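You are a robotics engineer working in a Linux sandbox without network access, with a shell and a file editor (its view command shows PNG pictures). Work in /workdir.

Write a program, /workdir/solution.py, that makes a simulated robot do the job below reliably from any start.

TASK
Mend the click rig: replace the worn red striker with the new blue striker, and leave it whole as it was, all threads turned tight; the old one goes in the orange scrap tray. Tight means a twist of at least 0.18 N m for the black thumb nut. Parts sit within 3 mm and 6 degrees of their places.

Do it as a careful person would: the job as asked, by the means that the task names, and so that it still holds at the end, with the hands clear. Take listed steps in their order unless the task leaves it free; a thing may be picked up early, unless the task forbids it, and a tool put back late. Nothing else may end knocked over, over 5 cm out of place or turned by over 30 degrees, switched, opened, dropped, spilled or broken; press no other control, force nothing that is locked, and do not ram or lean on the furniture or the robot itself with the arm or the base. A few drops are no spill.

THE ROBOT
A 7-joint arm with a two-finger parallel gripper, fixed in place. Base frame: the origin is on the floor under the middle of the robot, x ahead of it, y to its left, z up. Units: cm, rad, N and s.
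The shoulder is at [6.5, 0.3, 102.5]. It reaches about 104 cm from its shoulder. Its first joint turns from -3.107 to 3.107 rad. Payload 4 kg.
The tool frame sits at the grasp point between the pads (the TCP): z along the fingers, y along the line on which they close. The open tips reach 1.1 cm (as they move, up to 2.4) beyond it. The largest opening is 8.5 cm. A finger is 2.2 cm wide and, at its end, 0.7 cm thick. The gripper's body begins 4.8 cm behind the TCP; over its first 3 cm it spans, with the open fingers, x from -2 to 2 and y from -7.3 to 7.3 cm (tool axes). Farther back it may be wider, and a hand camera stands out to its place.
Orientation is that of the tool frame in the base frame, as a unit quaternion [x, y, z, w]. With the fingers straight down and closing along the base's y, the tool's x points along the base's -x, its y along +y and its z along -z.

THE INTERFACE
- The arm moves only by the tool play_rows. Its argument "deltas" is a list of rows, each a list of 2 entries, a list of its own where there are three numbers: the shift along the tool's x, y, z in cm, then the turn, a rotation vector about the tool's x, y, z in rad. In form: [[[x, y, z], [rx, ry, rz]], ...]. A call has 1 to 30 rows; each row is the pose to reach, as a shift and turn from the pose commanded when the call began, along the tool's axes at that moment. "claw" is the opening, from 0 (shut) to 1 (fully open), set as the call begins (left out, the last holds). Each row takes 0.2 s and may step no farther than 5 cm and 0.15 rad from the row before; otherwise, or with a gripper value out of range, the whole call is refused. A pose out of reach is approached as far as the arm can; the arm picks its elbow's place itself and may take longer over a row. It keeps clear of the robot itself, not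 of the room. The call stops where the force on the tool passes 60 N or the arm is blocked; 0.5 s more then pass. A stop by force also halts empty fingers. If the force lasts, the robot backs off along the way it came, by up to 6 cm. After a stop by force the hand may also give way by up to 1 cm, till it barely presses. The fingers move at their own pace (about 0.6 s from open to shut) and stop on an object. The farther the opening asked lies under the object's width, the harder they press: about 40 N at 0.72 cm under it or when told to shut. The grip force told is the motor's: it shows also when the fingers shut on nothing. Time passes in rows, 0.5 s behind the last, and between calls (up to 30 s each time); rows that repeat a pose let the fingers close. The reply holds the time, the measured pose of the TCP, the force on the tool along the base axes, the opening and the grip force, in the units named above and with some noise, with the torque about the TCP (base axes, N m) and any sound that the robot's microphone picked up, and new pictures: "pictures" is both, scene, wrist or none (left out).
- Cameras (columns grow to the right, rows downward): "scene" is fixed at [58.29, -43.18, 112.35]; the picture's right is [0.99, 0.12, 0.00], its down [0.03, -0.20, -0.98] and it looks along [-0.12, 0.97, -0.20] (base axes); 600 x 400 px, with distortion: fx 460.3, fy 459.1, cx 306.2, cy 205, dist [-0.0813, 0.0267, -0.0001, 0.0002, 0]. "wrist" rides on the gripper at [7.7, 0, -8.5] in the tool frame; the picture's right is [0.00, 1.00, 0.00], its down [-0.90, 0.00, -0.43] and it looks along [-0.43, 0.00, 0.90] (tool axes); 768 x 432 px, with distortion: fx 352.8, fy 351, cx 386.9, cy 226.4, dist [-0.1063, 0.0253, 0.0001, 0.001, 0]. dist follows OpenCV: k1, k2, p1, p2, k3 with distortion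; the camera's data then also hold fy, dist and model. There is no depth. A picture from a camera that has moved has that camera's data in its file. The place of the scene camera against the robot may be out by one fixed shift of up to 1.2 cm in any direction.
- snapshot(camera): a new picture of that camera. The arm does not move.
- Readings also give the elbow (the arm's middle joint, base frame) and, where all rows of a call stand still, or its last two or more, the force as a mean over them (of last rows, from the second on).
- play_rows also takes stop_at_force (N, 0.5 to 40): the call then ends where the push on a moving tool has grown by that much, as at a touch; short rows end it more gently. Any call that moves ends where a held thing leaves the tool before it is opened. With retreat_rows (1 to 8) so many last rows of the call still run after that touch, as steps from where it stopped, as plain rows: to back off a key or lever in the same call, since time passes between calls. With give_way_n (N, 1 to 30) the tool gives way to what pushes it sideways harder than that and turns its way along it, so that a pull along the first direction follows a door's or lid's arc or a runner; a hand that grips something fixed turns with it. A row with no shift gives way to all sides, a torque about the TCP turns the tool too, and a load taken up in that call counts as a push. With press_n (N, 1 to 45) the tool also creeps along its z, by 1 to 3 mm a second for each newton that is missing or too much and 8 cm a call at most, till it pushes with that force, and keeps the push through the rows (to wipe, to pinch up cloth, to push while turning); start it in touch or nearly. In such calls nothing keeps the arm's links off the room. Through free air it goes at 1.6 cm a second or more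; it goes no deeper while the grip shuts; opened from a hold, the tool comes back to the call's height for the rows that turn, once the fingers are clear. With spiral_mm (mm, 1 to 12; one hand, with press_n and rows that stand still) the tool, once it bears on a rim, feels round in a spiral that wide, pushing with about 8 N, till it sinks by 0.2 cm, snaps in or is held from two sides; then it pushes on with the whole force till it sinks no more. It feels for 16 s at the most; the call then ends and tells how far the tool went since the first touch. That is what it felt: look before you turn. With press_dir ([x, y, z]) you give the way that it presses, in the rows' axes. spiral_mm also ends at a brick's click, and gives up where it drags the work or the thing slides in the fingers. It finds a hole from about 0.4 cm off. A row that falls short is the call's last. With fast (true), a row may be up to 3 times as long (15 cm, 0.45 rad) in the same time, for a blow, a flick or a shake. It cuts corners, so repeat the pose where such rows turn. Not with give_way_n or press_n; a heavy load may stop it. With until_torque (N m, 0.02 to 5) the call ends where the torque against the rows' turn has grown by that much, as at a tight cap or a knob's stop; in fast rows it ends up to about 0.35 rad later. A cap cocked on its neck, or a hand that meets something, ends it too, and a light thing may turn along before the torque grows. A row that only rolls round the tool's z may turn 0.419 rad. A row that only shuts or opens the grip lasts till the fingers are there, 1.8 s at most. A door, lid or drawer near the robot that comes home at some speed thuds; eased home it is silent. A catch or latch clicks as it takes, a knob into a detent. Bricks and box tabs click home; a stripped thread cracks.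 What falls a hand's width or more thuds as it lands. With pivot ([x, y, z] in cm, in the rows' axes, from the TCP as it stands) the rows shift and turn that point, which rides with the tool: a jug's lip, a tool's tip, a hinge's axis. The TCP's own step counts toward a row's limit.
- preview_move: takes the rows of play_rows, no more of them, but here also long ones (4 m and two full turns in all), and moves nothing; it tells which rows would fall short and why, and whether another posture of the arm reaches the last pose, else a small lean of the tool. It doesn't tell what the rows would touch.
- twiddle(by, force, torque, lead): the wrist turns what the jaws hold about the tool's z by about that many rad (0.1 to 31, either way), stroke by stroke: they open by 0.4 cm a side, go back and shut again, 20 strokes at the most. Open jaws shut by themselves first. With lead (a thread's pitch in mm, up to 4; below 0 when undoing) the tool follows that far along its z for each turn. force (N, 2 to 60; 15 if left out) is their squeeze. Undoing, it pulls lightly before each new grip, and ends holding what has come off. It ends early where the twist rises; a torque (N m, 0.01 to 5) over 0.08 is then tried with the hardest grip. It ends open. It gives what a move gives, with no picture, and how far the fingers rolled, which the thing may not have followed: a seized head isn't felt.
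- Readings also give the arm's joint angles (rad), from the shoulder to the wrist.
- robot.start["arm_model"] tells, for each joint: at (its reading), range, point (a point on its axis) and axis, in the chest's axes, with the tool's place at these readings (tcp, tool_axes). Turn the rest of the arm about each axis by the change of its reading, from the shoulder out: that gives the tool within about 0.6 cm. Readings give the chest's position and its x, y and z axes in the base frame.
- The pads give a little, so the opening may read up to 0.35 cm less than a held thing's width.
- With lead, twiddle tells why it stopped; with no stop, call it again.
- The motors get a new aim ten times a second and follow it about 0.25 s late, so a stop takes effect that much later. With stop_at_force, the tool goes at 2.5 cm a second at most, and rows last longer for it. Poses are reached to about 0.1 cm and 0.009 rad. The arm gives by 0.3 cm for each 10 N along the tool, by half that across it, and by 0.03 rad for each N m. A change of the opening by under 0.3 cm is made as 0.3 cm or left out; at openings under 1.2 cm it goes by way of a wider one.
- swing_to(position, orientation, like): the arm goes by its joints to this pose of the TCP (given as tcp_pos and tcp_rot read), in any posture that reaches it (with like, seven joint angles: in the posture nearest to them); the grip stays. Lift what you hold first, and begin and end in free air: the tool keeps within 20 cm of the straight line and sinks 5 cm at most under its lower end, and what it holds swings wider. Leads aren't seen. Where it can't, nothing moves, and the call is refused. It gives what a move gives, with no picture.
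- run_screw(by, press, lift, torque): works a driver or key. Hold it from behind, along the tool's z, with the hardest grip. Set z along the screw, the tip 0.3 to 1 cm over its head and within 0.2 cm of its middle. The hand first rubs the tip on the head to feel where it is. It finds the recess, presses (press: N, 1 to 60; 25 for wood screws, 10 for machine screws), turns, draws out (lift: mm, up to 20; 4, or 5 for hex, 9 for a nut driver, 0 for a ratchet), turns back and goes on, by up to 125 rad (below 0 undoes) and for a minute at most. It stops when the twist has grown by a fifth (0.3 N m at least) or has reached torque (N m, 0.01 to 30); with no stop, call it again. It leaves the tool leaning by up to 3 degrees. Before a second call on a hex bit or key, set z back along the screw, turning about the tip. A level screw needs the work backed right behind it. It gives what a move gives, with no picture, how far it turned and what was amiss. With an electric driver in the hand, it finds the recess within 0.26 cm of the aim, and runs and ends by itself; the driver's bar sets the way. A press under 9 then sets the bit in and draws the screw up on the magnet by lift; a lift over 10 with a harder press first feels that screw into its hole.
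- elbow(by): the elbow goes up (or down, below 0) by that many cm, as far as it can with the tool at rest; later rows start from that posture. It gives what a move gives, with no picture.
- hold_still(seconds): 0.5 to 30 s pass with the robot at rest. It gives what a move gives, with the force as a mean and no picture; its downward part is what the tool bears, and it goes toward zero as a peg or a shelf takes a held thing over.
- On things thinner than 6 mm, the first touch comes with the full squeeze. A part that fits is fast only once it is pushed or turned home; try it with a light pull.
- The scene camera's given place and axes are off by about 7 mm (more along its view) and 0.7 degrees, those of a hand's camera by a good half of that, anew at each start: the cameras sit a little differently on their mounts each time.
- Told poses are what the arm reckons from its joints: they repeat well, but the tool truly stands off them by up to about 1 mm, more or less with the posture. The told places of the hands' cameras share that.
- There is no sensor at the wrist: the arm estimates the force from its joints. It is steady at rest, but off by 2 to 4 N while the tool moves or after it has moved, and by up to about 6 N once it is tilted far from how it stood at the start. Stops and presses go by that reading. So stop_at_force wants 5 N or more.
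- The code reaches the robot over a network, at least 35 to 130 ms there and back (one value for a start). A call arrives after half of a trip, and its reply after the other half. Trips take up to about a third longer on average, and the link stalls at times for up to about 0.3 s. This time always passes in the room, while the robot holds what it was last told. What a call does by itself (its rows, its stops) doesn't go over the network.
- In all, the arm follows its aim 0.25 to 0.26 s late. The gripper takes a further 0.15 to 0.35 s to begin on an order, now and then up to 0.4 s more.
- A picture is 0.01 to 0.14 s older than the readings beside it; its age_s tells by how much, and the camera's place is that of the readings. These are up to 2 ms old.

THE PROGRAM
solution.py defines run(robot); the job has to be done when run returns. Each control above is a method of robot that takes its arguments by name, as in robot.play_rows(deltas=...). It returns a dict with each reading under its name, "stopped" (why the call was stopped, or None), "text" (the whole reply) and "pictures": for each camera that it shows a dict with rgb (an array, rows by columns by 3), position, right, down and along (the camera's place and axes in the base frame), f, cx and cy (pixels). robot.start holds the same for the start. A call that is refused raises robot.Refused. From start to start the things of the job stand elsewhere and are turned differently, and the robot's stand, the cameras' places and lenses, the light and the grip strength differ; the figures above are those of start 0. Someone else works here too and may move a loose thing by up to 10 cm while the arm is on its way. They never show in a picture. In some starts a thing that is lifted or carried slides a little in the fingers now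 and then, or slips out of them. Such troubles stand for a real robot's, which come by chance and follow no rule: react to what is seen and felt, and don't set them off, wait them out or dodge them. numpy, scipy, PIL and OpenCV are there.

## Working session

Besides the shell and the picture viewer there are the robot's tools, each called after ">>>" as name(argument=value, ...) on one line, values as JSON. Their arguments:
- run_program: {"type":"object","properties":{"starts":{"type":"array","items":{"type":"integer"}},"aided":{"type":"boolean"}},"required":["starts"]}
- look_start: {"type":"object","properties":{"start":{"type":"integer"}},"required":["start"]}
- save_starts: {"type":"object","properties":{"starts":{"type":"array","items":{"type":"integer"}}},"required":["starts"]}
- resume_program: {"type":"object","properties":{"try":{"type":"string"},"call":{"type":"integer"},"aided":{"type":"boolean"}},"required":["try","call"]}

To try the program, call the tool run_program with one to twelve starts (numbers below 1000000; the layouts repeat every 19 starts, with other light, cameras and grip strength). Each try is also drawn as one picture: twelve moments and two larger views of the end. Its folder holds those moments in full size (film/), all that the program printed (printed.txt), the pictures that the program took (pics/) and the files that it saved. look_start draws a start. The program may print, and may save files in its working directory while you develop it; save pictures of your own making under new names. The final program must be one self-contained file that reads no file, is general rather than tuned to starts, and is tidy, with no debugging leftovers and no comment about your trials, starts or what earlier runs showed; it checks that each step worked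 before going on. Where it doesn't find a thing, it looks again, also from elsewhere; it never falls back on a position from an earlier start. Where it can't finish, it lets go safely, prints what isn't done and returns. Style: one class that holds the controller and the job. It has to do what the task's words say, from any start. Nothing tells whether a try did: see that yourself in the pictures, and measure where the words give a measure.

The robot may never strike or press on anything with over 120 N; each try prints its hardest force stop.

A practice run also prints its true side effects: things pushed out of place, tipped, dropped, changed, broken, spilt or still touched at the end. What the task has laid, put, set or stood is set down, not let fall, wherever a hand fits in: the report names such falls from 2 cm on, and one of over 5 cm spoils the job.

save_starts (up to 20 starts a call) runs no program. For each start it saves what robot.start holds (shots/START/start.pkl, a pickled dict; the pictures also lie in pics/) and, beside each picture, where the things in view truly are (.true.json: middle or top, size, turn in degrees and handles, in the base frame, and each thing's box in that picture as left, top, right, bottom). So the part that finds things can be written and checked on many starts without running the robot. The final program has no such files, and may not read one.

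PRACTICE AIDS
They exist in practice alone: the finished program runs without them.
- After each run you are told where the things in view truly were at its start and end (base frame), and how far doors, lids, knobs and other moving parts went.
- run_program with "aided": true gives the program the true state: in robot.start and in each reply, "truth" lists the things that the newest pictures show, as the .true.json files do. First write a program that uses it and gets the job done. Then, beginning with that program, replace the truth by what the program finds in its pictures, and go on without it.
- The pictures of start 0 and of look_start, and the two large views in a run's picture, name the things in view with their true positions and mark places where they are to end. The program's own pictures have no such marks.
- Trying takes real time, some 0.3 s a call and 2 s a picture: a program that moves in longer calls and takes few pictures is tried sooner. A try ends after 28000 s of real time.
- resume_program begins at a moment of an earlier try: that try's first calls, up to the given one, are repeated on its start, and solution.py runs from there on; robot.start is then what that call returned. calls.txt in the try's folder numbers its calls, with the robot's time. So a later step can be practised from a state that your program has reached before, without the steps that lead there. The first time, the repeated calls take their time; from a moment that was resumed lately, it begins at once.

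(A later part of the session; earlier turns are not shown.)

```bash
cd /workdir && sed -n 1,420p src/b_job.py
```

```text
# ---------------------------------------------------------------- parts and room

def new_part(name, shape, colour, width=0.0, opening=0.0, low=0.0, draw=0.0, squeeze=0.0, offset=0.0):
    """A loose thing, its frame in the middle of its foot.

    width, opening, squeeze: the jaws on it, around it and as asked (soft things are not gripped fully).
    low: the finger tips' height over its foot. draw: how deep it sits in or on its seat.
    offset: how far from its middle a long part is held, so that the camera sees one of its holes.
    Filled in later are pose (where it was last), home (its place in the rig), and where it may wait:
    in a socket, or else on the table near a spot. foot is its height over the table as it waits.
    """
    points = np.concatenate([solid for solid, _ in shape])
    hover = max(points[:, 2].max() - low + 2, 4.5 if offset else 3.5)
    return SimpleNamespace(name=name, shape=shape, colour=colour, bounds=(points.min(0), points.max(0)),
                           width=width, opening=opening, low=low, draw=draw, squeeze=squeeze, offset=offset,
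                           hover=hover, long=offset > 0, pose=None, home=None, socket=None, spot=None, foot=0.0)


def hold_on(part, yaw, tilt):
    """The tool's frame in a part's frame, for jaws that close across its axis."""
    height = part.low + PAD * np.cos(tilt) + 1.1 * abs(np.sin(tilt))
    return (spin(yaw) @ frame((part.offset, 0, height)) @ DOWN @ pitch(tilt)
            @ frame((0, 0, PAD - finger_reach(part.width))))


def squared(grip):
    """A part's frame in the tool's, as the pads leave it: they centre it, but it may slide and pitch between them."""
    turned = np.pi if grip[1, 1] > 0 else 0
    place = grip[0, 3], np.clip(grip[1, 3], -0.08, 0.08), grip[2, 3]
    return frame(place) @ pitch(np.arctan2(-grip[0, 2], -grip[2, 2])) @ DOWN @ spin(turned)


def hand_balls(opening):
    """Fingers, links, palm, camera and wrist as balls (x, y, z, radius) in the tool's frame."""
    tip, half = finger_reach(opening), opening / 2
    balls = [(x, side * (half + 0.35 + 0.15 * back), tip - 0.35 - back, 0.35)
             for x in (-0.75, 0, 0.75) for side in (-1, 1) for back in (0, 0.7, 1.4, 2.1, 2.8)]
    balls += [(x, side * (half + y), z, 1.2) for x in (-0.7, 0.7) for side in (-1, 1)
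              for y, z in ((1.3, -2.6), (1.8, -4.5), (2.6, -6.5))]
    balls += [(0, 0, -7, 2.3), (-4.3, 0, -8.7, 2.0), (8, 0, -9.2, 2.0), (5.5, 0, -10.5, 1.2)]
    return np.array(balls + [(0, 0, -z, 4.3 if z < 18 else 5.5) for z in (11.5, 15, 20, 25, 31)])


def gap(points, pose, bounds):
    """Distances of points from a box, below zero inside it."""
    local = carry(inv(pose), points)
    out = np.maximum(bounds[0] - local, local - bounds[1])
    return np.linalg.norm(np.maximum(out, 0), axis=1) + np.minimum(out.max(1), 0)


WORK_PLACE = np.array([(-45, -28, 0), (45, 20, 0)])
PLATE = np.array([(-12, -5.5, -1), (12, 13.5, 1)])
STAND = np.array([(-1.2, -1.2, -SPARE_Z), (1.2, 1.2, 2.2)])

# Boxes in the rig's frame that the hand keeps out of.
FIXTURES = [np.array(corners, float) for corners in (
    [(-90, -90, -9), (90, 90, 0)],          # table
    [(-90, 17, 0), (90, 90, 27)],           # instruction card
    [(-90, -3, 0), (-50, 90, 27)],          # next work place
    PLATE,
    [(-3.5, -3, 0), (3.5, 10, 5)],          # mouse
    [(-10.2, -1.3, 0), (10.2, 1.3, 6.3)],   # guide
    *([(x - r, -r, 0), (x + r, r, top)]     # posts and their studs
      for x in (-STUD_X, STUD_X) for r, top in ((0.8, BLOCK_Z), (0.4, RIG_TOP))))]

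ARM_SPAN, WRIST_BACK, FULL_OPENING, PAD = 72.0, 31.0, 8.5, 0.7
THREAD_PITCH, NUT_TORQUE, NUT_ENTERED = 1.25, 0.4, 0.8
ON_TABLE, ON_SEAT = (1.0, 1.0, 0, 0, 0, 0.15), (0.03, 0.03, 0.4, 0, 0, 0)

# Sideways shifts with which a part is offered to its seat: three spirals from the middle, each wider than the last.
PROBES = [carry(spin(2.4 * k + count), (0.06 * np.sqrt(k), 0, 0)) for count in (7, 12, 20) for k in range(count)]

# Where else a held part is sought in the fingers: shifts along the tool's x and z, and a pitch.
SLIDES = [(0, 0.6, 0), (0, 0, 0.1), (0, 0, -0.1), (0.7, 0, 0), (-0.7, 0, 0), (0, 0, 0.3), (0, 0, -0.3)]


class RigMender:
    """Moves the arm and does the job. InterruptedError ends one attempt at a step; RuntimeError ends the job."""

    def __init__(self, robot):
        self.robot = robot
        self.arm = robot.start['arm_model']
        self.chest = np.eye(4)
        self.chest[:3, :3] = np.array(robot.start['chest axes'], float).T
        self.chest[:3, 3] = robot.start['chest position']
        self.shoulder = carry(self.chest, self.arm['point'][1])
        self.read(robot.start)
        self.aim = self.tool
        self.mount = np.eye(4)
        self.rig = self.held = self.grip = None

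        self.nuts = [new_part(f'{side} thumb nut', NUT, 'black', 2.8, 4.4, 0.35, 1.6) for side in ('left', 'right')]
        self.bar = new_part('clamp bar', BAR, 'yellow', 2.4, 4.0, 0.13, 2.2, offset=2.0)
        self.block = new_part('coil block', BLOCK, 'white', 3.2, 5.0, 0.7, 4.8, offset=2.0)
        self.buffer, self.good_buffer = (new_part(name, BUFFER, 'orange', 1.6, 3.4, 0.25, 0.9, squeeze=0.8)
                                         for name in ('buffer', 'other buffer'))
        self.worn, self.spare, self.good = (
            new_part(f'{name} striker', striker_shape(colour), colour, 1.6, 3.4, 3.6, 2.2)
            for name, colour in (('worn', 'red'), ('new', 'blue'), ('other', 'blue')))
        self.tray = new_part('scrap tray', TRAY, 'orange')
        self.parts = self.nuts + [self.bar, self.block, self.buffer, self.good_buffer,
                                  self.worn, self.spare, self.good, self.tray]

    # ------------------------------------------------------------ the arm

    def read(self, reply):
        self.tool = frame(reply['tcp_pos'], Rotation.from_quat(reply['tcp_rot']).as_rotvec())
        self.width = reply['width']
        self.stopped = reply.get('stopped') or ''

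    def follow_load(self):
        """Keep the held part's pose up to date, and notice when it has gone."""
        part = self.held
        if part:
            part.pose = self.tool @ self.grip
            if 'left the tool' in self.stopped or self.width < part.width - 0.65:
                self.held = None
                raise InterruptedError(f'the {part.name} slipped out of the fingers')

    def forward(self, joints):
        T = np.eye(4)
        T[:3, :3], T[:3, 3] = np.array(self.arm['tool_axes']).T, self.arm['tcp']
        for k in reversed(range(7)):
            turn = frame(self.arm['point'][k], np.array(self.arm['axis'][k]) * (joints[k] - self.arm['at'][k]))
            T = turn @ frame(-np.array(self.arm['point'][k])) @ T
        return self.chest @ T

    def wrist_from_shoulder(self, goal):
        return carry(goal, (0, 0, -WRIST_BACK)) - self.shoulder

    def posture(self, goal):
        """Joint angles for a tool pose, elbow up and away from all limits, or None."""
        wrist = self.wrist_from_shoulder(goal)
        if np.linalg.norm(wrist) > ARM_SPAN + 0.9:
            return None
        bearing = np.arctan2(wrist[1], wrist[0])

        def misfit(joints):
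            T = self.forward(joints)
            return np.r_[T[:3, 3] - goal[:3, 3], 30 * rotvec(T @ inv(goal)), 3 * joints[2]]

        solved = least_squares(misfit, (bearing, 0.6, 0, 1.3, 0, 1.2, wrap(heading(goal) - bearing)), method='lm')
        low, high = np.array(self.arm['range']).T
        fits = solved.cost < 0.01 and np.all((solved.x > low + 0.08) & (solved.x < high - 0.08)) and solved.x[5] > 0.3
        return solved.x if fits else None

    def within_reach(self, goal):
        """The pose, drawn level towards the shoulder as far as the arm needs."""
        wrist = self.wrist_from_shoulder(goal)
        room = np.sqrt(max(ARM_SPAN ** 2 - wrist[2] ** 2, 0)) / np.hypot(*wrist[:2])
        return moved(goal, np.r_[wrist[:2] * min(room - 1, 0), 0])

    def line(self, goal, step=3.0, rest=1, **options):
        """Go straight to a pose; tell whether the tool got there unhindered."""
        while True:
            way = inv(self.aim) @ goal
            shift, turn = way[:3, 3], rotvec(way)
            count = int(np.ceil(max(np.linalg.norm(shift) / step, np.linalg.norm(turn) / 0.12, 1)))
            shares = [k / count for k in range(1, min(count, 30 - rest) + 1)]
            shares += [1.0] * rest if shares[-1] == 1 else []
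            rows = [[(shift * share).tolist(), (turn * share).tolist()] for share in shares]
            self.read(self.robot.play_rows(deltas=rows, **options))
            share = shares[-1]
            if "row's line" in self.stopped:
                share = (inv(self.aim) @ self.tool)[:3, 3] @ shift / max(shift @ shift, 1e-9)
            self.aim = self.aim @ frame(shift * share, turn * share)
            if apart(self.aim, self.tool) > 0.6 or 'measured one' in self.stopped:
                self.aim = self.tool
            self.follow_load()
            if self.stopped or share == 1:
                return not self.stopped

    def must_go(self, goal, **options):
        if not self.line(goal, **options):
            raise InterruptedError('the arm met something on its way')

    def swing(self, goal):
        """Go to a pose by the joints; tell whether the arm had a way there."""
        joints = self.posture(goal)
        if joints is None:
            return False
        try:
            self.read(self.robot.swing_to(position=goal[:3, 3].tolist(), like=joints.tolist(),
                                          orientation=Rotation.from_matrix(goal[:3, :3]).as_quat().tolist()))
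        except self.robot.Refused:
            return False
        self.aim = self.tool if self.stopped else goal
        self.follow_load()
        if self.stopped:
            raise InterruptedError('the arm met something on its way')
        return True

    def over(self, goal):
        """The pose above this one at which hand and load pass over the rig."""
        hang = 3.5 if not self.held else max(3.5, np.linalg.norm(self.grip[:3, 3]))
        return self.within_reach(raised(goal, max(self.rig[2, 3] + RIG_TOP + hang + 3 - goal[2, 3], 0)))

    def cross_to(self, goal):
        """Rise and swing over a pose, by way of an upright hand if need be; tell whether the arm had a way."""
        above = self.over(self.aim)
        if above[2, 3] > self.aim[2, 3] + 0.3:
            self.must_go(above, rest=0)
        above = self.over(goal)
        upright = self.within_reach(frame(above[:3, 3], (0, 0, heading(above))) @ DOWN)
        return self.swing(above) or (self.swing(upright) and self.swing(above))

    def travel(self, goal):
        """Up, across and down to a pose."""
        if not self.cross_to(goal):
            raise InterruptedError('the arm has no way to a pose')
        if apart(goal, self.aim) > 0.01:
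            self.must_go(goal, step=2.0)
        else:
            self.read(self.robot.hold_still(seconds=0.5))

    def jaws(self, width):
        self.line(self.aim, rest=0, claw=width / FULL_OPENING)

    def feel(self, goal, force=6, step=0.2):
        """Creep towards a pose; tell whether something was touched on the way."""
        return not self.line(goal, step=step, rest=0, stop_at_force=force)

    def twiddle(self, angle, **options):
        """Turn a nut along its thread; give how far the fingers rolled."""
        reply = self.robot.twiddle(by=angle, lead=np.copysign(THREAD_PITCH, angle), force=30, **options)
        self.read(reply)
        self.aim = self.tool
        if self.width < 1:
            raise InterruptedError('the nut is not between the fingers')
        return reply['fingers rolled']

    # ------------------------------------------------------------ room for the hand

    def known(self, *but):
        """The things whose poses are known, but for these."""
        return [part for part in self.parts if part.pose is not None and not any(part is other for other in but)]

    def obstacles(self, *but):
        boxes = [(self.rig, bounds) for bounds in FIXTURES] + [(part.pose, part.bounds) for part in self.known(*but)]
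        return boxes + ([] if self.spare.socket is None else [(self.spare.socket, STAND)])

    def ranked(self, options, opening, boxes, lift):
        """Of (cost, tool pose) options, those that the arm can reach and rise from, the roomiest first."""
        balls, free = hand_balls(opening), []
        for cost, goal in options:
            points = carry(goal, balls[:, :3])
            room = np.array([(gap(points, pose, bounds) - balls[:, 3]).min() for pose, bounds in boxes])
            if room.min() > -0.15:
                free.append((cost + (np.maximum(1 - room, 0) ** 2).sum(), len(free), goal))
        for _, _, goal in sorted(free):
            if all(self.posture(pose) is not None for pose in (goal, raised(goal, lift), self.over(goal))):
                yield goal

    def twist(self, goal):
        """How far the tool is turned from pointing its camera along the rig, as a cost."""
        return 0.15 * abs(wrap(heading(goal) - heading(self.rig)))

    def plan_grip(self, part):
        """The tool's pose on a part: upright if possible, and always on a nut; else leaning."""
        if part.long:
            holds = [(0, 0), (np.pi, 0)]
        else:
            yaws = heading(self.rig) - heading(part.pose) + np.arange(24) * np.pi / 12
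            holds = product(yaws, (0,) if part.shape is NUT else (0, 0.25, 0.4))
        goals = [(tilt, part.pose @ hold_on(part, yaw, tilt)) for yaw, tilt in holds]
        options = [(6 * tilt + self.twist(goal), goal) for tilt, goal in goals]
        for goal in self.ranked(options, part.opening, self.obstacles(part), max(part.hover, part.draw + 1)):
            return goal
        raise InterruptedError(f'there is no room to take the {part.name}')

    def plan_place(self, part, place):
        """The held part's pose at a place, a round one turned so that the hand has room; or None."""
        goals = [place @ spin(yaw) @ inv(self.grip) for yaw in np.arange(1 if part.long else 24) * np.pi / 12]
        options = [(self.twist(goal), goal) for goal in goals]
        for goal in self.ranked(options, part.opening, self.obstacles(part), part.draw + 1):
            return goal @ self.grip
        return None

    def plan_scrap(self):
        """Tool poses that put the held striker's tip on the tray's floor while it leans far over."""
        options = []
        for yaw, lean in product(np.arange(24) * np.pi / 12, (0.7, 0.9, 1.05)):
            pose = self.tray.pose @ spin(yaw) @ frame((3, 0, TRAY_FLOOR + 0.25)) @ pitch(-lean)
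            options.append((np.sin(yaw) ** 2 - 3 * lean, pose @ inv(self.grip)))
        return self.ranked(options, self.worn.opening, self.obstacles(self.worn, self.tray), 4)

    # ------------------------------------------------------------ seeing

    def look(self):
        view = make_view(self.robot.snapshot(camera='wrist')['pictures']['wrist'])
        view.eye = view.told @ self.mount
        view.hand = [carry(self.tool, solid) for solid in finger_solids(self.width)]
        return view

    def lookout(self, x, y, yaw=0.0, height=24.0):
        """A pose for looking down on the table, in the rig's frame."""
        return self.within_reach(self.rig @ frame((x, y, height), (0, 0, yaw)) @ DOWN)

    def blockers(self, part, pose):
        """Solids that may stand between the camera and a part at this pose."""
        top = carry(pose, (0, 0, part.bounds[1][2]))[2] - self.rig[2, 3]
        studs = [carry(self.rig, drum(0.4 if top > BLOCK_Z else 0.8, (top, RIG_TOP), x)) for x in (-STUD_X, STUD_X)]
        solids = [carry(other.pose, solid) for other in self.known(part, self.tray)
                  for solid, colour in other.shape if colour != 'hole']
        return (studs if top < RIG_TOP - 0.5 else []) + [
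            solid for solid in solids if solid[:, 2].max() > self.rig[2, 3] + top - 0.3]

    def match(self, view, part, guess, freedom):
        """The part's pose near a guess, if the picture bears it out."""
        shape = NUT[1:] if part.shape is NUT and freedom is ON_SEAT else part.shape
        freedom = freedom[:5] + (freedom[5] if part.bounds[1][0] > 2 else 0,)
        found = fit([view], guess, shape, freedom, self.blockers(part, guess), reaches=(12, 6, 3, 2.5))
        return found.pose if found.match > 0.6 and found.count >= (40 if part.long else 10) else None

    def levels(self, part):
        """What a part may stand on, the highest first: (pose, bounds, height of its top)."""
        boxes = [(self.rig, WORK_PLACE, 0.0)]
        if part.shape is NUT or part.shape is BUFFER:
            boxes += [(self.rig, PLATE, PLATE[1, 2]), (self.tray.pose, self.tray.bounds, TRAY_FLOOR)]
            boxes += [(other.pose, other.bounds, other.bounds[1][2]) for other in (self.bar, self.block)]
        return sorted(((pose, bounds, pose[2, 3] + top) for pose, bounds, top in boxes), key=lambda box: -box[2])

    def guesses(self, view, part):
        """Rough upright poses for a part, from the patches of its colour or from its two holes."""
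        turn, size = heading(self.rig if part.pose is None else part.pose), part.bounds[1] - part.bounds[0]
        for pose, bounds, level in self.levels(part):
            level += part.foot
            if part.colour == 'white':
                found = [span(pair) for pair in hole_pairs(view, level + size[2], 2 * STUD_X)]
            else:
                middle = np.mean([solid[:, 2].mean() for solid, colour in part.shape if colour == part.colour])
                found = [span(on_level(view, patch, level + middle)) for patch in colour_patches(view, part.colour)]
                found = [entry for entry in found if 0.6 * size[0] < entry[2] < 1.5 * np.linalg.norm(size)]
            for place, yaw, _ in found:
                local = carry(inv(pose), place)[:2]
                if np.all((local > bounds[0][:2]) & (local < bounds[1][:2])):
                    yaw = turn + wrap(yaw - turn, np.pi) if size[0] > 1.2 * size[1] else turn
                    yield frame((place[0], place[1], level), (0, 0, yaw))

    def near_seat(self, part):
        if part.pose is None or part.home is None:
            return False
        x, y, z = (inv(part.home) @ part.pose)[:3, 3]
        return np.hypot(x, y) < 1.0 and z > -1

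    def sight(self, view, part):
        """A part's pose in this picture: on its seat, where it was last, or wherever else it stands."""
        if self.near_seat(part):
            for height in np.arange(0, part.draw + 0.1, 0.8):
                pose = self.match(view, part, raised(part.home, height), ON_SEAT)
                if pose is not None:
                    return part.home if apart(pose, part.home) < 0.22 else pose
        guesses = list(self.guesses(view, part))
        if part.pose is not None:
            guesses.sort(key=lambda guess: apart(guess, part.pose))
            if not self.near_seat(part):
                x, y, z = part.pose[:3, 3]
                level = self.rig[2, 3] + part.foot
                guesses.insert(0, frame((x, y, z if abs(z - level - 1) < 0.1 else level), (0, 0, heading(part.pose))))
        for guess in guesses[:8]:
            pose = self.match(view, part, guess, ON_TABLE)
            if pose is not None and not any(other.colour == part.colour and apart(other.pose, pose) < 1.2
                                            for other in self.known(part, self.tray)):
                return pose
        return None

    def find(self, part):
        """Look for a part from above where it was last, then from all round the rig."""
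        places = [(x, y) for y in (-17, -6, 6) for x in (-24, -8, 8, 24)]
        if part.pose is not None:
            x, y, _ = (inv(self.rig) @ part.pose)[:3, 3]
            places = [(x + 2, y), (x + 9, y - 5)] + sorted(places, key=lambda p: np.hypot(p[0] - x, p[1] - y))
        for k, (x, y) in enumerate(places):
            if not self.cross_to(self.lookout(x, y, height=24 if k == 0 else 29)):
                continue
            if k > 0 and not self.held:
                self.jaws(FULL_OPENING)
            self.read(self.robot.hold_still(seconds=0.5))
            pose = self.sight(self.look(), part)
            if pose is not None:
                part.pose = pose
                return
        raise RuntimeError(f'the {part.name} is nowhere to be seen')

    def see_grip(self):
        """Measure how the held part lies in the fingers; False if the picture shows it nowhere near as thought."""
        part, view = self.held, self.look()
        pads = frame((0, 0, finger_reach(part.width) - PAD))
        squash = np.diag([1, min(self.width / part.width, 1) if part.squeeze else 1, 1, 1])
        shape, blockers = placed(squash @ inv(pads) @ self.grip, part.shape), self.blockers(part, part.pose)
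        start = self.tool @ pads

        def measure(guess, sink=0.3, tip=0.05):
            freedom = (0.3, 0.03, sink, 0, tip, 0.01 * part.long)
            return fit([view], guess, shape, freedom, blockers, reaches=(14, 7, 3, 2.5))

        found, slid = measure(start, 0, 0), measure(start)
        if found.sought < 12:
            return True
        corners = np.concatenate([solid for solid, _ in shape])
        differs = np.linalg.norm(carry(slid.pose, corners) - carry(found.pose, corners), axis=1).max() > 0.25
        if (differs and found.sought > 25) or found.match < min(slid.match - 0.15, 0.7):
            found = slid
        if found.match < 0.6:
            found = max((measure(start @ frame((x, 0, z)) @ pitch(tip)) for x, z, tip in SLIDES), key=lambda f: f.match)
            if found.match < 0.7:
                return False
        self.grip = squared(inv(self.tool) @ found.pose @ inv(pads) @ self.grip)
        part.pose = self.tool @ self.grip
        return True

    def find_rig(self):
        """The rig's rough pose from the scene camera, or else from the hand's camera as the arm looks around."""
        found = spot_rig(make_view(self.robot.start['pictures']['scene']))
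        for bearing in (0, 0.8, -0.8, 1.6, -1.6):
            if not found and self.swing(moved(spin(bearing) @ frame((45, 0, 10)) @ DOWN, self.shoulder)):
                scene = make_view(self.robot.snapshot(camera='scene')['pictures']['scene'])
                found = spot_rig(scene) or spot_rig(self.look())
```

```bash
cd /workdir && sed -n 420,760p src/b_job.py
```

```text
                found = spot_rig(scene) or spot_rig(self.look())
        if not found:
            raise RuntimeError('the rig is nowhere to be seen')
        self.rig = found.pose

    def touch_bar(self):
        """How much higher the clamp bar's top is felt than it was seen."""
        self.jaws(0)
        top, heights = self.rig @ frame((0, 0, BAR_TOP + finger_reach(0))) @ DOWN, []
        self.must_go(raised(top, 3))
        for _ in range(4):
            if self.feel(raised(top, -3), 5):
                heights.append(self.tool[2, 3] - top[2, 3])
            self.must_go(raised(self.aim, 0.8))
            if len(heights) > 1 and abs(heights[-1] - heights[-2]) < 0.06:
                return np.mean(heights[-2:])
        raise InterruptedError('the clamp bar cannot be felt')

    def survey(self):
        """Fix the rig's pose and the camera's seat on the hand, from all round and by a touch on the bar."""
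        self.mount, views = np.eye(4), []
        self.find_rig()
        for x, y, yaw, height in ((2, -12, 0, 36), (2, 0, 0, 29), (0, 1, np.pi / 2, 25), (-3, 0, np.pi, 25),
                                  (-7, 0, 0, 23), (11, 0, 0, 23), (3, 0, 0, 22.7)):
            if self.swing(self.lookout(x, y, yaw, height)):
                self.read(self.robot.hold_still(seconds=0.5))
                views.append(self.look())
            if 0 < len(views) <= 2:
                found = fit(views[-1:], self.rig, RIG, (3, 3, 3, 0, 0, 0.1), reaches=(64, 32, 16, 8, 4))
                found = found if found.match > 0.62 else spot_rig(views[-1])
                if not found and len(views) == 2:
                    raise InterruptedError('the rig cannot be made out from close by')
                self.rig = found.pose if found else self.rig
        mount_freedom = (1, 1, 1, 0.02, 0.02, 0.02)
        found = fit(views, self.rig, RIG, (1, 1, 1, 0, 0, 0.05), (), mount_freedom, (48, 24, 12, 6, 3))
        if len(views) < 5 or found.match < 0.7:
            raise InterruptedError('the pictures of the rig do not agree')
        self.rig = found.pose
        error = self.touch_bar()
        self.rig = raised(self.rig, error)
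        self.mount = inv(views[0].told) @ raised(views[0].told @ found.mount, error)
        for view in views:
            view.eye = view.told @ self.mount
        found = fit(views, self.rig, RIG, (1, 1, 0, 0, 0, 0.05), (), mount_freedom, (6, 3, 2.5))
        self.rig, self.mount = found.pose, self.mount @ found.mount
        for view in views:
            view.eye = view.told @ self.mount
        self.take_stock(views)

    def take_stock(self, views):
        """Note the places of the upper parts, and find the tray and the spare striker."""
        for part, place, spot in ((self.nuts[0], (-STUD_X, 0, NUT_Z), (18, -11.5)),
                                  (self.nuts[1], (STUD_X, 0, NUT_Z), (21, -18.5)),
                                  (self.bar, (0, 0, BAR_Z), (0, -18.5)), (self.block, (0, 0, BLOCK_Z), (0, -11.5))):
            part.pose = part.home = self.rig @ frame(place)
            part.spot = spot
        self.spare.foot = SPARE_Z
        for part in (self.tray, self.spare):
            part.pose = next((pose for pose in (self.sight(view, part) for view in views) if pose is not None), None)
            self.find(part)
        self.spare.socket = self.spare.pose

    def tell_strikers(self):
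        """See which of the two strikers is the red one."""
        for y in (-10, -16, -6):
            self.travel(self.lookout(2, y))
            view = self.look()
            red = likeness(view.rgb, 'red')
            bodies = [carry(self.rig, drum(0.6, (STRIKER_Z + 2.4, STRIKER_Z + 5), x)) for x in (-STRIKER_X, STRIKER_X)]
            left, right = (red[covered(view, [body], 0)].mean() for body in bodies)
            if abs(left - right) > 0.2:
                break
        else:
            raise RuntimeError('no red striker is to be seen in the rig')
        side = -STRIKER_X if left > right else STRIKER_X
        for part, x, z in ((self.worn, side, STRIKER_Z), (self.buffer, side, BUFFER_Z),
                           (self.good, -side, STRIKER_Z), (self.good_buffer, -side, BUFFER_Z)):
            part.pose = part.home = self.rig @ frame((x, 0, z))
        self.spare.home = self.worn.socket = self.worn.home
        self.buffer.spot = (-18, -15)

    def sits(self, part):
        """Whether a look from where the hand is shows the part in its place."""
        pose = self.match(self.look(), part, part.home, ON_SEAT)
        return pose is not None and apart(pose, part.home) < 0.22

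    def confirm(self, part):
        """Make sure that a part just let go sits in its place, if need be by a second look from higher up."""
        if not self.sits(part):
            self.find(part)
            if part.pose is not part.home:
                raise InterruptedError(f'the {part.name} does not sit right')
        part.pose = part.home

    def in_tray(self):
        """Whether the red striker is seen to lie in the tray."""
        self.find(self.tray)
        view = self.look()
        for patch in colour_patches(view, 'red'):
            middle, _, length = span(on_level(view, patch, self.rig[2, 3] + TRAY_FLOOR + 0.8))
            if length > 2 and gap(middle[None], self.tray.pose, self.tray.bounds)[0] < -0.3:
                return True
        return False

    # ------------------------------------------------------------ handling

    def reach_for(self, part):
        """Bring the open jaws around a part, after a last look from close by."""
        self.jaws(part.opening)
        for _ in range(4):
            goal = self.plan_grip(part)
            self.travel(raised(goal, part.hover))
            pose = self.sight(self.look(), part)
            if pose is None:
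                raise InterruptedError(f'the {part.name} is no longer where it was seen')
            shift, part.pose = pose @ inv(part.pose), pose
            if apart(shift @ goal, goal) < 0.6 and abs(heading(shift)) < 0.08:
                goal = shift @ goal
                self.must_go(raised(goal, part.hover - 0.8), step=0.4, rest=0)
                self.must_go(goal, step=0.4, rest=2, stop_at_force=10)
                return
        raise InterruptedError(f'the {part.name} does not keep still')

    def unscrew(self):
        """Turn the nut between the jaws until it is off its thread and held."""
        options = {}
        for _ in range(7):
            self.twiddle(-31, **options)
            if 'come off' in self.stopped:
                return
            options = {'torque': 1.0} if self.stopped else {}

    def pick(self, part):
        """Take a part that has just been found, a nut off its thread, and draw it clear."""
        self.reach_for(part)
        grip, seated = inv(self.tool) @ part.pose, self.near_seat(part)
        if part.foot and not seated:
            part.socket, seated = part.pose, True
        if part.shape is NUT and seated:
            self.unscrew()
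        else:
            self.jaws(part.squeeze)
        if not -0.6 < self.width - part.width < 0.3:
            raise InterruptedError(f'the fingers missed the {part.name}')
        self.held, self.grip = part, squared(grip)
        part.pose = self.tool @ self.grip
        if part.long and not seated and not self.see_grip():
            self.held = None
            raise InterruptedError(f'the {part.name} is not between the fingers as it should be')
        self.must_go(raised(self.aim, part.draw + 1 if seated else 1), step=0.3, rest=0, stop_at_force=20)

    def release(self):
        part, self.held = self.held, None
        self.jaws(part.opening)
        self.must_go(raised(self.aim, part.hover), step=0.8)

    def spots(self, part):
        """Places on the table in front of the rig, clear of all that is known, the handiest first."""
        low, high = part.bounds
        plan = box(np.linspace(low[0], high[0], 9), (low[1], high[1]), [0.5])
        boxes = self.obstacles(part)[1:]
        for x, y in sorted(product(range(-24, 25, 3), (-11.5, -15, -18.5)),
                           key=lambda p: np.hypot(p[0] - part.spot[0], p[1] - part.spot[1])):
            pose = self.rig @ frame((x, y, 0))
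            if min(gap(carry(pose, plan), *entry).min() for entry in boxes) > 3.5:
                yield pose

    def free_place(self, part):
        """A pose on the table for the held part, on a piece that is seen to be bare if there is one."""
        low, high = part.bounds
        patch = box(np.arange(low[0] - 1.5, high[0] + 1.5, 0.3), np.arange(low[1] - 2, high[1] + 2, 0.3), [0])
        aside, poses = self.rig[:3, 1] * (13 if part.long else 0), []
        for spot in islice(self.spots(part), 12):
            pose = self.plan_place(part, spot)
            if pose is not None:
                poses.append(pose)
                self.travel(self.over(moved(pose @ inv(self.grip), aside)))
                if is_bare(self.look(), carry(spot, patch), [carry(part.pose, solid) for solid, _ in part.shape]):
                    return pose
        if not poses:
            raise RuntimeError(f'there is no free place for the {part.name}')
        return poses[0]

    def park(self, part):
        """Set the held part down in its socket, or on the table."""
        if part.socket is not None:
            self.seat(part, part.socket, part.draw)
        else:
            pose = self.free_place(part)
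            self.travel(raised(pose, 3.5) @ inv(self.grip))
            self.see_grip()
            self.must_go(raised(pose, 1.5) @ inv(self.grip), step=0.4, rest=0, stop_at_force=10)
            if not self.feel(raised(pose, -1.5) @ inv(self.grip)):
                raise InterruptedError(f'the table is not felt under the {part.name}')
            part.pose = pose
        self.release()

    def seat(self, part, place, depth):
        """Lower the held part into or onto its seat; where it meets a rim, lift it a little and try close by.

        The last rim of a long part is the step on the studs. A harder push is only given well below that.
        """
        pose = self.plan_place(part, place)
        if pose is None:
            raise InterruptedError(f'there is no room to seat the {part.name}')
        rim = self.rig[2, 3] + BAR_TOP - pose[2, 3] if part.long else depth
        slack, start = min(0.45 * rim, 1.0), depth + 0.6

        def height():
            return part.pose[2, 3] - pose[2, 3]

        self.travel(raised(pose, depth + 2.5) @ inv(self.grip))
        for shift in PROBES:
            if not self.see_grip():
                raise InterruptedError(f'the {part.name} has shifted in the fingers')
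            goal = moved(pose, shift) @ inv(self.grip)
            self.line(raised(goal, start), step=0.4, rest=2, stop_at_force=10)
            self.feel(raised(goal, -0.7), step=0.1)
            if 0.3 < height() < rim - 0.6:
                self.feel(raised(goal, -0.7), 12)
            if height() < slack and self.see_grip() and -0.45 < height() < slack:
                return
            if height() < 0:
                break
            start = max(height(), rim) + 0.4
            self.must_go(raised(self.aim, start - height()), step=0.4, rest=0)
        raise InterruptedError(f'the {part.name} would not go on its seat')

    def regroup(self):
        """Get the hand empty and clear."""
        if self.held:
            try:
                self.line(raised(self.aim, 2), step=0.5, stop_at_force=20)
                self.park(self.held)
            except InterruptedError as trouble:
                print(f'while setting down: {trouble}')
        if not self.held:
            self.jaws(max(self.width, 3.4))
            self.line(raised(self.aim, 2), step=0.5, stop_at_force=20)

    def attempt(self, step, *arguments):
        """Do a step, starting it anew after a slip, a miss or a part that has been moved."""
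        for _ in range(6):
            try:
                return step(*arguments)
            except InterruptedError as trouble:
                print(f'trying again: {trouble}')
                self.regroup()
        raise RuntimeError('the same step went wrong again and again')

    # ------------------------------------------------------------ the job

    def fetch(self, part):
        if self.held is not part:
            self.find(part)
            self.pick(part)

    def take_off(self, part):
        self.fetch(part)
        self.park(part)

    def put_on(self, part):
        self.fetch(part)
        self.seat(part, part.home, part.draw)
        self.release()
        self.confirm(part)

    def screw_on(self, nut):
        """Start a nut on its stud and turn it until the twist holds, with the fingers no longer rolling."""
        self.fetch(nut)
        self.seat(nut, raised(nut.home, NUT_ENTERED), nut.draw - NUT_ENTERED)
        self.held = None
        for _ in range(7):
            if self.twiddle(31, torque=NUT_TORQUE) < 0.3 and 'torque asked' in self.stopped:
                break
        else:
            raise InterruptedError(f'the {nut.name} does not tighten')
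        self.must_go(raised(self.aim, 3.5), step=0.8)
        self.confirm(nut)

    def lay_in_tray(self):
        """Lower the held striker until it touches the tray's floor; tell whether the tray was still there."""
        self.find(self.tray)
        self.see_grip()
        goal = next((goal for goal in self.plan_scrap() if self.cross_to(goal)), None)
        if goal is None:
            raise InterruptedError('there is no room to reach into the tray')
        self.must_go(raised(goal, 4), step=2.0)
        pose = self.match(self.look(), self.tray, self.tray.pose, ON_TABLE)
        if pose is None or apart(pose, self.tray.pose) > 0.8:
            return False
        self.must_go(raised(goal, 1.5), step=0.4, rest=0, stop_at_force=10)
        self.feel(raised(goal, -0.3), 5)
        return True

    def scrap(self, striker):
        self.fetch(striker)
        if not any(self.lay_in_tray() for _ in range(4)):
            raise InterruptedError('the tray does not keep still')
        self.release()
        if not self.in_tray():
            raise InterruptedError('the worn striker is not in the tray')
        striker.pose = None

    def steps(self):
        """The job, step by step: (words, method, arguments)."""
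        upper = self.nuts + [self.bar, self.block]
        return ([('find the rig, the tray and the new striker', self.survey, ())]
                + [(f'take off the {part.name}', self.take_off, (part,)) for part in upper]
                + [('tell the worn striker from the good one', self.tell_strikers, ()),
                   ('take off the buffer', self.take_off, (self.buffer,)),
                   ('lay the worn striker in the tray', self.scrap, (self.worn,))]
                + [(f'put on the {part.name}', self.put_on, (part,))
                   for part in (self.spare, self.buffer, self.block, self.bar)]
                + [(f'tighten the {nut.name}', self.screw_on, (nut,)) for nut in self.nuts])

    def withdraw(self):
        """End with the hand empty and well above the rig."""
        try:
            if self.held:
                self.regroup()
            if self.rig is not None:
                self.cross_to(self.lookout(0, -10, height=28))
        except (InterruptedError, RuntimeError) as trouble:
            print(f'could not withdraw: {trouble}')

    def mend(self):
        left = self.steps()
        try:
            while left:
                self.attempt(left[0][1], *left[0][2])
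                left.pop(0)
        except (RuntimeError, self.robot.Refused) as trouble:
            print(f'stopped: {trouble}. Not done: ' + '; '.join(words for words, _, _ in left))
        self.withdraw()
        if not left:
            print('the rig is mended and the worn striker lies in the tray')


def run(robot):
    RigMender(robot).mend()
```

```bash
cd /workdir && cat src/c_dev.py; cat dev/build.sh; cat dev/res.py; cat dev/L.py; cat dev/x2.py; ls runs | tail -20
```

```text
import pickle, time, traceback
np.set_printoptions(precision=2, suppress=True, linewidth=200)
TRACE = open('trace.txt', 'w')
def T(*a): print(*a, file=TRACE, flush=True)
class Spy:
    def __init__(s, robot):
        s._r = robot; s.start = robot.start; s.Refused = robot.Refused; s.log = [('start', {}, robot.start)]; s.m = None; s.states = []; s.truth = robot.start.get('truth', [])
    def __getattr__(s, name):
        def call(**kw):
            try: r = getattr(s._r, name)(**kw)
            except s.Refused as e:
                T(f'!!! refused {name}: {str(e)[:150]}'); raise
            s.log.append((name, kw, r)); n = len(s.log) - 1; m = s.m
            if name == 'snapshot':
                s.truth = r.get('truth', []); T(f'[{n}] snap {kw["camera"]}'); return r
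            if m.rig is not None:
                tool = inv(m.rig) @ frame(r['tcp_pos'], Rotation.from_quat(r['tcp_rot']).as_rotvec())
                opts = ' '.join(f'{k}={v:.2f}' for k, v in kw.items() if isinstance(v, (int, float)))
                more = [l for l in r['text'].split('\n') if l.split(':')[0] not in ('time', 'tcp_pos', 'tcp_rot', 'force', 'mean force', 'torque', 'width', 'finger_force', 'elbow', 'chest position', 'chest axes', 'joint angles', 'strokes', "joints allow a turn about the tool's z of")]
                more = ' | '.join(more).replace(": the force on the tool changed by as much as was asked; the commanded pose now lies on the row's line, as far along as the tool got", ' TOUCH')
                T(f"[{n}] {name[:5]} t={r['time']} {tool[:3, 3]} y{np.degrees(heading(tool)):.1f} w={r['width']} Fz={r['force'][2]} {opts} {more[:260]}")
            return r
        return call
def truth_near(spy, pose, part):
    mid = carry(pose, (0, 0, {'black': 0.78}.get(part.colour, part.bounds[1][2] / 2)))
    c = [(np.linalg.norm(np.array(t['centre']) - mid), k) for k, t in enumerate(spy.truth) if 'centre' in t and part.name.split()[-1] in t['name']]
    if not c: return ''
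    t = spy.truth[min(c)[1]]
    return f"err {spy.m.rig[:3, :3].T @ (mid - t['centre'])} tilt {t.get('tilt')}"
_fit = fit
def fit(views, *a, **k):
    f = _fit(views, *a, **k); T(f'      fit m{f.match:.2f} n{f.count}'); return f
def instrument(spy, m):
    def wrap_(name, after=None):
        f = getattr(m, name)
        def g(*a):
            if after is None: T(f'--- {name} {getattr(a[0], "name", "") if a else ""}')
            try: r = f(*a)
            except InterruptedError as e:
                if after is None: T(f'!!! {name}: {e}')
                raise
            if after: after(r, *a)
            return r
        setattr(m, name, g)
    for n in ('find', 'pick', 'park', 'seat', 'confirm', 'regroup', 'release'): wrap_(n)
    loc = lambda P: f'{(inv(m.rig) @ P)[:3, 3]} y{np.degrees(heading(inv(m.rig) @ P)):.1f}'
    wrap_('match', lambda r, v, p, *a: T(f'    match {p.name}', None if r is None else loc(r) + ' ' + truth_near(spy, r, p)))
    def sg(r):
        d = lambda G: f'{G[:3, 3]} p{np.degrees(np.arctan2(-G[0, 2], -G[2, 2])):.1f}'
        T('    grip', r, d(m.grip), truth_near(spy, m.tool @ m.grip, m.held))
    wrap_('see_grip', sg)
    at_ = m.attempt
    def attempt(step, *a):
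        k = len(spy.states); T(f'=== step {k} {step.__name__} {a[0].name if a else ""} call {len(spy.log) - 1}')
        spy.states.append((len(spy.log) - 1, pickle.dumps({k: v for k, v in vars(m).items() if k != 'robot' and not callable(v)})))
        return at_(step, *a)
    m.attempt = attempt
    def sv(r):
        T('RIG', np.round(m.rig[:3, 3], 3).tolist(), np.degrees(heading(m.rig)).round(3), 'mount', m.mount[:3, 3], rotvec(m.mount) * 1000)
        spy.cal = (m.rig, m.mount)
    wrap_('survey', sv)
AFTER = lambda m: None
_Mender, _run = RigMender, run
def run(robot):
    global RigMender
    spy = Spy(robot); spy.cal = None
    def make(r):
        spy.m = _Mender(r); instrument(spy, spy.m); return spy.m
    RigMender = make
    try: _run(spy); AFTER(spy.m)
    except Exception:
        T(traceback.format_exc()); raise
    finally:
        pickle.dump((spy.log, spy.cal), open('log.pkl', 'wb')); pickle.dump(spy.states, open('states.pkl', 'wb'))
#!/bin/bash
cd /workdir
if [ "$1" = final ]; then cat src/a_vision.py src/b_job.py > solution.py; else cat src/a_vision.py src/b_job.py src/c_dev.py $2 > solution.py; fi
python3 -m py_compile solution.py && wc -l solution.py
"""usage: res.py RUN STEP body.py -> builds solution.py that runs body(m, spy) from RUN's state at STEP"""
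import sys,pickle,numpy as np
run,step=sys.argv[1],int(sys.argv[2])
call,blob=pickle.load(open(f'/workdir/runs/{run}/states.pkl','rb'))[step]
v=pickle.loads(blob); ls=lambda a: None if a is None else np.array(a).tolist()
arm={k:ls(x) for k,x in v['arm'].items() if not isinstance(x,str)}
parts={p.name:dict(pose='home' if p.pose is not None and p.pose is p.home else ls(p.pose),home=ls(p.home),socket=ls(p.socket),spot=p.spot,foot=p.foot) for p in v['parts']}
src=''.join(open(f'/workdir/src/{f}').read() for f in ('a_vision.py','b_job.py','c_dev.py'))
src+=f'''
ARM={arm!r}; STATE={dict(rig=ls(v['rig']),mount=ls(v['mount']),aim=ls(v['aim']),tool=ls(v['tool']))!r}; PARTS={parts!r}; WIDTH={v['width']}
{open(sys.argv[3]).read()}
def run(robot):
    robot.start['arm_model']=ARM
    if 'tcp_pos' not in robot.start or 'chest axes' not in robot.start: robot.start.update(robot.hold_still(seconds=0.5))
    spy=Spy(robot); m=spy.m=_Mender(spy); instrument(spy,m)
    for k,x in STATE.items(): setattr(m,k,np.array(x))
    for p in m.parts:
        d=PARTS[p.name]; arr=lambda a: None if a is None else np.array(a)
        p.home,p.socket,p.foot=arr(d['home']),arr(d['socket']),d['foot']; p.spot=d['spot'] or p.spot
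        p.pose=p.home if d['pose']=='home' else arr(d['pose'])
    try: body(m,spy)
    except Exception: T(traceback.format_exc())
    pickle.dump((spy.log,(m.rig,m.mount)),open('log.pkl','wb')); pickle.dump(spy.states, open('states.pkl', 'wb'))
'''
open('/workdir/solution.py','w').write(src); print('resume at call',call)
import sys,pickle,time,json; sys.path[:0]=['/workdir/dev']
exec(open('/workdir/src/a_vision.py').read()+open('/workdir/src/b_job.py').read())
from geo import rigframe
from mont import mont
np.set_printoptions(precision=2, suppress=True, linewidth=170)
def rig(s):
    o,Q=rigframe(s%19); T=np.eye(4); T[:3,:3]=Q; T[:3,3]=o+[0,0,75]; return T
class Log:
    def __init__(s,run):
        s.L,s.cal=pickle.load(open(f'/workdir/runs/{run}/log.pkl','rb')); s.start=int(run.split('start')[1]); s.true=rig(s.start)
        s.rig,s.mount=s.cal if s.cal else (s.true,np.eye(4)); s.snaps=[i for i,x in enumerate(s.L) if x[0]=='snapshot']
    def state(s,i):
        while s.L[i][0]=='snapshot': i-=1
        r=s.L[i][2]; return frame(r['tcp_pos'],Rotation.from_quat(r['tcp_rot']).as_rotvec()),r['width']
    def view(s,i,mount=None):
        v=make_view(s.L[i][2]['pictures']['wrist']); v.eye=v.told@(s.mount if mount is None else mount); v.tool,v.width=s.state(i)
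        v.hand=[carry(v.tool,x) for x in finger_solids(v.width)]; v.truth=s.L[i][2].get('truth',[]); return v
    def im(s,i,crop=None,k=1,cam=None):
        p=s.L[i][2]['pictures']; a=p[cam or next(iter(p))]['rgb'][:,:,::-1].copy()
        if crop: a=a[crop[1]:crop[3],crop[0]:crop[2]]
        a=cv2.resize(a,None,fx=k,fy=k,interpolation=cv2.INTER_CUBIC); cv2.putText(a,f'{s.start}:{i}',(3,16),0,0.6,(0,0,255),2); return a
def draw(v,items,k=2,crop=None,label=None):
    im=cv2.resize(np.clip(v.rgb[:,:,::-1],0,255).astype(np.uint8),None,fx=k,fy=k,interpolation=cv2.INTER_CUBIC)
    for pose,shape in items:
        for p,n,c in outlines(v,pose,shape):
            for u in project(v,carry(pose,p)): cv2.circle(im,(int((u[0]+.5)*k),int((u[1]+.5)*k)),1,(255,0,255),-1)
    if crop: im=im[crop[1]*k:crop[3]*k,crop[0]*k:crop[2]*k].copy()
    if label is not None: cv2.putText(im,str(label),(3,16),0,0.6,(0,0,255),2)
    return im
def body(m,spy):
    def tr(word):
        for t in spy.truth:
            if word in t['name']: T('   TRUE',t['name'],carry(inv(m.rig),t['centre']),'yaw',t['yaw'],'tilt',t.get('tilt'))
    def shots(x,y,word,list_=((2,0,24,0),(9,-5,29,0),(2,8,29,0),(0,0,8,0),(0,0,8,1.0))):
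        m.jaws(5)
        for dx,dy,h,yaw in list_:
            try: m.travel(m.lookout(x+dx,y+dy,yaw,h)); m.look()
            except InterruptedError as e: T('!!!',e)
        tr(word)
    def low(goal,pts,opening):
        z=min(carry(goal@m.grip,pts)[:,2].min(), min(carry(goal,s)[:,2].min() for s in finger_solids(opening)[::2]))
        return raised(goal,m.rig[2,3]-z)
    def put(part,tool,spot,opening,up=0.05):
        pts=np.concatenate([s for s,_ in part.shape]); mid=carry(tool@m.grip,pts.mean(0))
        goal=low(moved(tool,carry(m.rig,(*spot,0))-mid),pts,m.width)
        m.travel(raised(goal,2)); m.feel(raised(goal,-0.6),5); m.must_go(raised(m.aim,up)); m.held=None
        m.jaws(opening); m.look(); m.must_go(m.aim@frame((0,0,-3.5)),step=0.5); m.must_go(raised(m.aim,3))
    def take(part,goal,width):
        m.jaws(width+1.8); m.travel(raised(goal,4)); m.look(); m.must_go(goal,step=0.4,rest=2,stop_at_force=12)
        m.jaws(part.squeeze); part.width=width; m.grip=inv(m.tool)@part.pose; m.held=part; m.look(); m.must_go(raised(m.aim,1),step=0.3)
    roll=lambda a: frame(turn=(a,0,0))
    b=m.block; m.find(b); b.low=1.5
    take(b,b.pose@hold_on(b,0,0),3.2)
    put(b,m.aim@roll(1.0),(0,-12.5),4.0,0.4); shots(0,-12,'block')
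    t=[t for t in spy.truth if 'block' in t['name']][0]
    st=frame((t['centre'][0],t['centre'][1],m.rig[2,3]),(0,0,heading(m.rig)+wrap(np.radians(t['yaw'])-heading(m.rig),np.pi)))
    b.pose=st@frame((0,1.3,1.6))@roll(np.pi/2); b.low=2.1
    take(b,st@hold_on(b,0,0),2.6)
    put(b,m.aim@roll(1.0),(0,-12.5),3.4,0.4); shots(0,-12,'block')
    n=m.nuts[0]; m.find(n); n.low=0.25
    take(n,frame(n.pose[:3,3],(0,0,heading(m.rig)))@hold_on(n,0,0.9),2.8)
    put(n,spin(-0.5)@m.aim@pitch(-np.pi/2),(-24,-11),4.4); shots(-24,-11,'nut')
    s=m.spare; m.find(s)
    take(s,frame(s.pose[:3,3],(0,0,heading(m.rig)+np.pi/2))@hold_on(s,0,0.9),1.6); m.must_go(raised(m.aim,3))
    put(s,spin(-1.2)@m.aim@pitch(-np.pi/2),(20,-8),3.4); shots(20,-8,'new blue')
013_start196
013_start197
013_start201
013_start202
013_start206
013_start207
013_start208
014_start305
014_start312
014_start313
014_start314
014_start315
014_start317
014_start318
014_start319
014_start320
014_start321
014_start322
014_start340
015_start313
```

```bash
cd /workdir && grep -n "=== step" runs/014_start319/trace.txt; awk '/=== step 6/,/=== step 8/' runs/014_start319/trace.txt | grep -v "fit m" | cut -c1-170 | head -70
```

```text
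1:=== step 0 g  call 0
55:=== step 1 take_off left thumb nut call 34
91:=== step 2 take_off right thumb nut call 58
128:=== step 3 take_off clamp bar call 83
185:=== step 4 take_off coil block call 120
220:=== step 5 tell_strikers  call 143
225:=== step 6 take_off buffer call 147
259:=== step 7 scrap worn striker call 169
307:=== step 8 put_on new striker call 198
347:=== step 9 put_on buffer call 220
=== step 6 take_off buffer call 147
--- find buffer
[148] swing t=633.5 [ 0.35  0.01 23.96] y0.1 w=5.04 Fz=-0.3  
[149] hold_ t=634.6 [ 0.39 -0.06 24.01] y0.1 w=5.04 Fz=-0.2 seconds=0.50 
[150] snap wrist
    match buffer [-1.6  -0.01  9.84] y-0.0 
--- pick buffer
[151] play_ t=635.8 [ 0.39 -0.06 24.01] y-0.0 w=3.45 Fz=-0.2 claw=0.40 
[152] swing t=636.8 [-1.59  0.   22.79] y-0.0 w=3.45 Fz=0.3  
[153] play_ t=638.3 [-1.6   0.01 15.97] y-0.0 w=3.45 Fz=0.9  
[154] snap wrist
    match buffer [-1.59  0.02  9.78] y-0.0 
[155] play_ t=639.4 [-1.59 -0.01 15.16] y-0.0 w=3.45 Fz=1.0  
[156] play_ t=641.7 [-1.58  0.02 12.46] y-0.0 w=3.45 Fz=0.5 stop_at_force=10.00 
[157] play_ t=642.9 [-1.58  0.02 12.46] y-0.0 w=1.59 Fz=0.5 claw=0.09 
[158] play_ t=644.8 [-1.59 -0.01 14.38] y-0.0 w=1.59 Fz=-0.5 stop_at_force=20.00 
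--- park buffer
[159] play_ t=646.0 [-1.6  -0.01 22.72] y-0.0 w=1.59 Fz=-0.6  
[160] swing t=648.2 [-18.02 -15.04  22.75] y0.1 w=1.59 Fz=0.1  
[161] hold_ t=649.2 [-17.96 -14.99  22.72] y-0.0 w=1.59 Fz=-0.1 seconds=0.50 
[162] snap wrist
[163] swing t=650.1 [-17.96 -14.99  22.72] y-0.0 w=1.59 Fz=0.0  
[164] play_ t=652.6 [-17.94 -14.99   6.13] y-0.0 w=1.59 Fz=-0.6  
[165] snap wrist
    grip True [-0.01  0.03  2.66] p0.2 
[166] play_ t=654.5 [-17.99 -14.96   4.14] y-0.0 w=1.59 Fz=0.8 stop_at_force=10.00 
[167] play_ t=657.1 [-18.01 -14.92   2.63] y-0.0 w=1.59 Fz=0.8 stop_at_force=6.00 stopped in row 10 TOUCH
--- release 
[168] play_ t=658.3 [-18.01 -14.92   2.63] y-0.0 w=3.39 Fz=0.8 claw=0.40 
[169] play_ t=660.0 [-17.98 -14.96   6.16] y-0.0 w=3.39 Fz=-0.9  
=== step 7 scrap worn striker call 169
--- find worn striker
[170] play_ t=661.9 [-18.   -14.96  22.75] y-0.0 w=3.39 Fz=-0.5  
[171] swing t=664.2 [ 0.43 -0.01 23.95] y-0.0 w=3.39 Fz=-0.3  
[172] hold_ t=665.3 [ 0.43 -0.01 24.05] y-0.0 w=3.39 Fz=-0.3 seconds=0.50 
[173] snap wrist
    match worn striker [-1.6  -0.    4.07] y-0.0 
--- pick worn striker
[174] play_ t=666.1 [ 0.43 -0.01 24.04] y-0.0 w=3.39 Fz=-0.4 claw=0.40 
[175] swing t=667.0 [-1.64  0.02 22.66] y0.1 w=3.39 Fz=0.2  
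[176] play_ t=668.6 [-1.6   0.04 15.13] y-0.0 w=3.39 Fz=-1.1  
[177] snap wrist
    match worn striker [-1.6  -0.01  4.03] y-0.0 
[178] play_ t=669.6 [-1.63  0.01 14.3 ] y-0.0 w=3.39 Fz=-0.8  
[179] play_ t=672.8 [-1.6  -0.01 10.15] y-0.0 w=3.39 Fz=0.5 stop_at_force=10.00 
[180] play_ t=674.1 [-1.6  -0.01 10.15] y-0.0 w=1.59 Fz=0.5 claw=0.00 
[181] play_ t=676.9 [-1.6  -0.04 13.34] y-0.0 w=1.59 Fz=0.1 stop_at_force=20.00 
--- find scrap tray
[182] play_ t=678.5 [-1.6  -0.03 25.31] y-0.0 w=1.59 Fz=1.1  
[183] swing t=680.4 [-24.15   4.09  25.26] y-0.0 w=1.59 Fz=0.3  
[184] hold_ t=681.5 [-24.1    4.07  25.28] y-0.0 w=1.59 Fz=0.0 seconds=0.50 
[185] snap wrist
    match scrap tray [-26.13   4.13   0.  ] y0.0 
[186] snap wrist
    grip True [-0.01  0.02  6.05] p0.2 
[187] swing t=685.9 [-27.75   2.5   25.32] y45.0 w=1.59 Fz=-0.8  
[188] play_ t=688.4 [-27.72   2.54   7.66] y44.7 w=1.59 Fz=-1.1  
[189] snap wrist
    match scrap tray [-25.89   4.15   0.  ] y-0.2 
[190] play_ t=690.5 [-27.7    2.6    5.16] y45.0 w=1.59 Fz=0.3 stop_at_force=10.00 
[191] play_ t=692.8 [-27.73   2.62   3.61] y44.8 w=1.59 Fz=2.8 stop_at_force=5.00 
--- release 
[192] play_ t=694.0 [-27.73   2.62   3.42] y44.8 w=3.45 Fz=-0.4 claw=0.40 
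[193] play_ t=696.1 [-27.72   2.55   8.42] y44.6 w=3.45 Fz=-0.8  
--- find scrap tray
[194] play_ t=697.6 [-27.67   2.55  22.74] y44.8 w=3.45 Fz=-1.5  
[195] swing t=701.8 [-24.12   4.19  23.99] y-0.0 w=3.45 Fz=1.2  
[196] hold_ t=702.9 [-24.11   4.17  23.98] y-0.0 w=3.45 Fz=1.4 seconds=0.50 
[197] snap wrist
    match scrap tray [-26.11   4.15   0.  ] y0.0 
```

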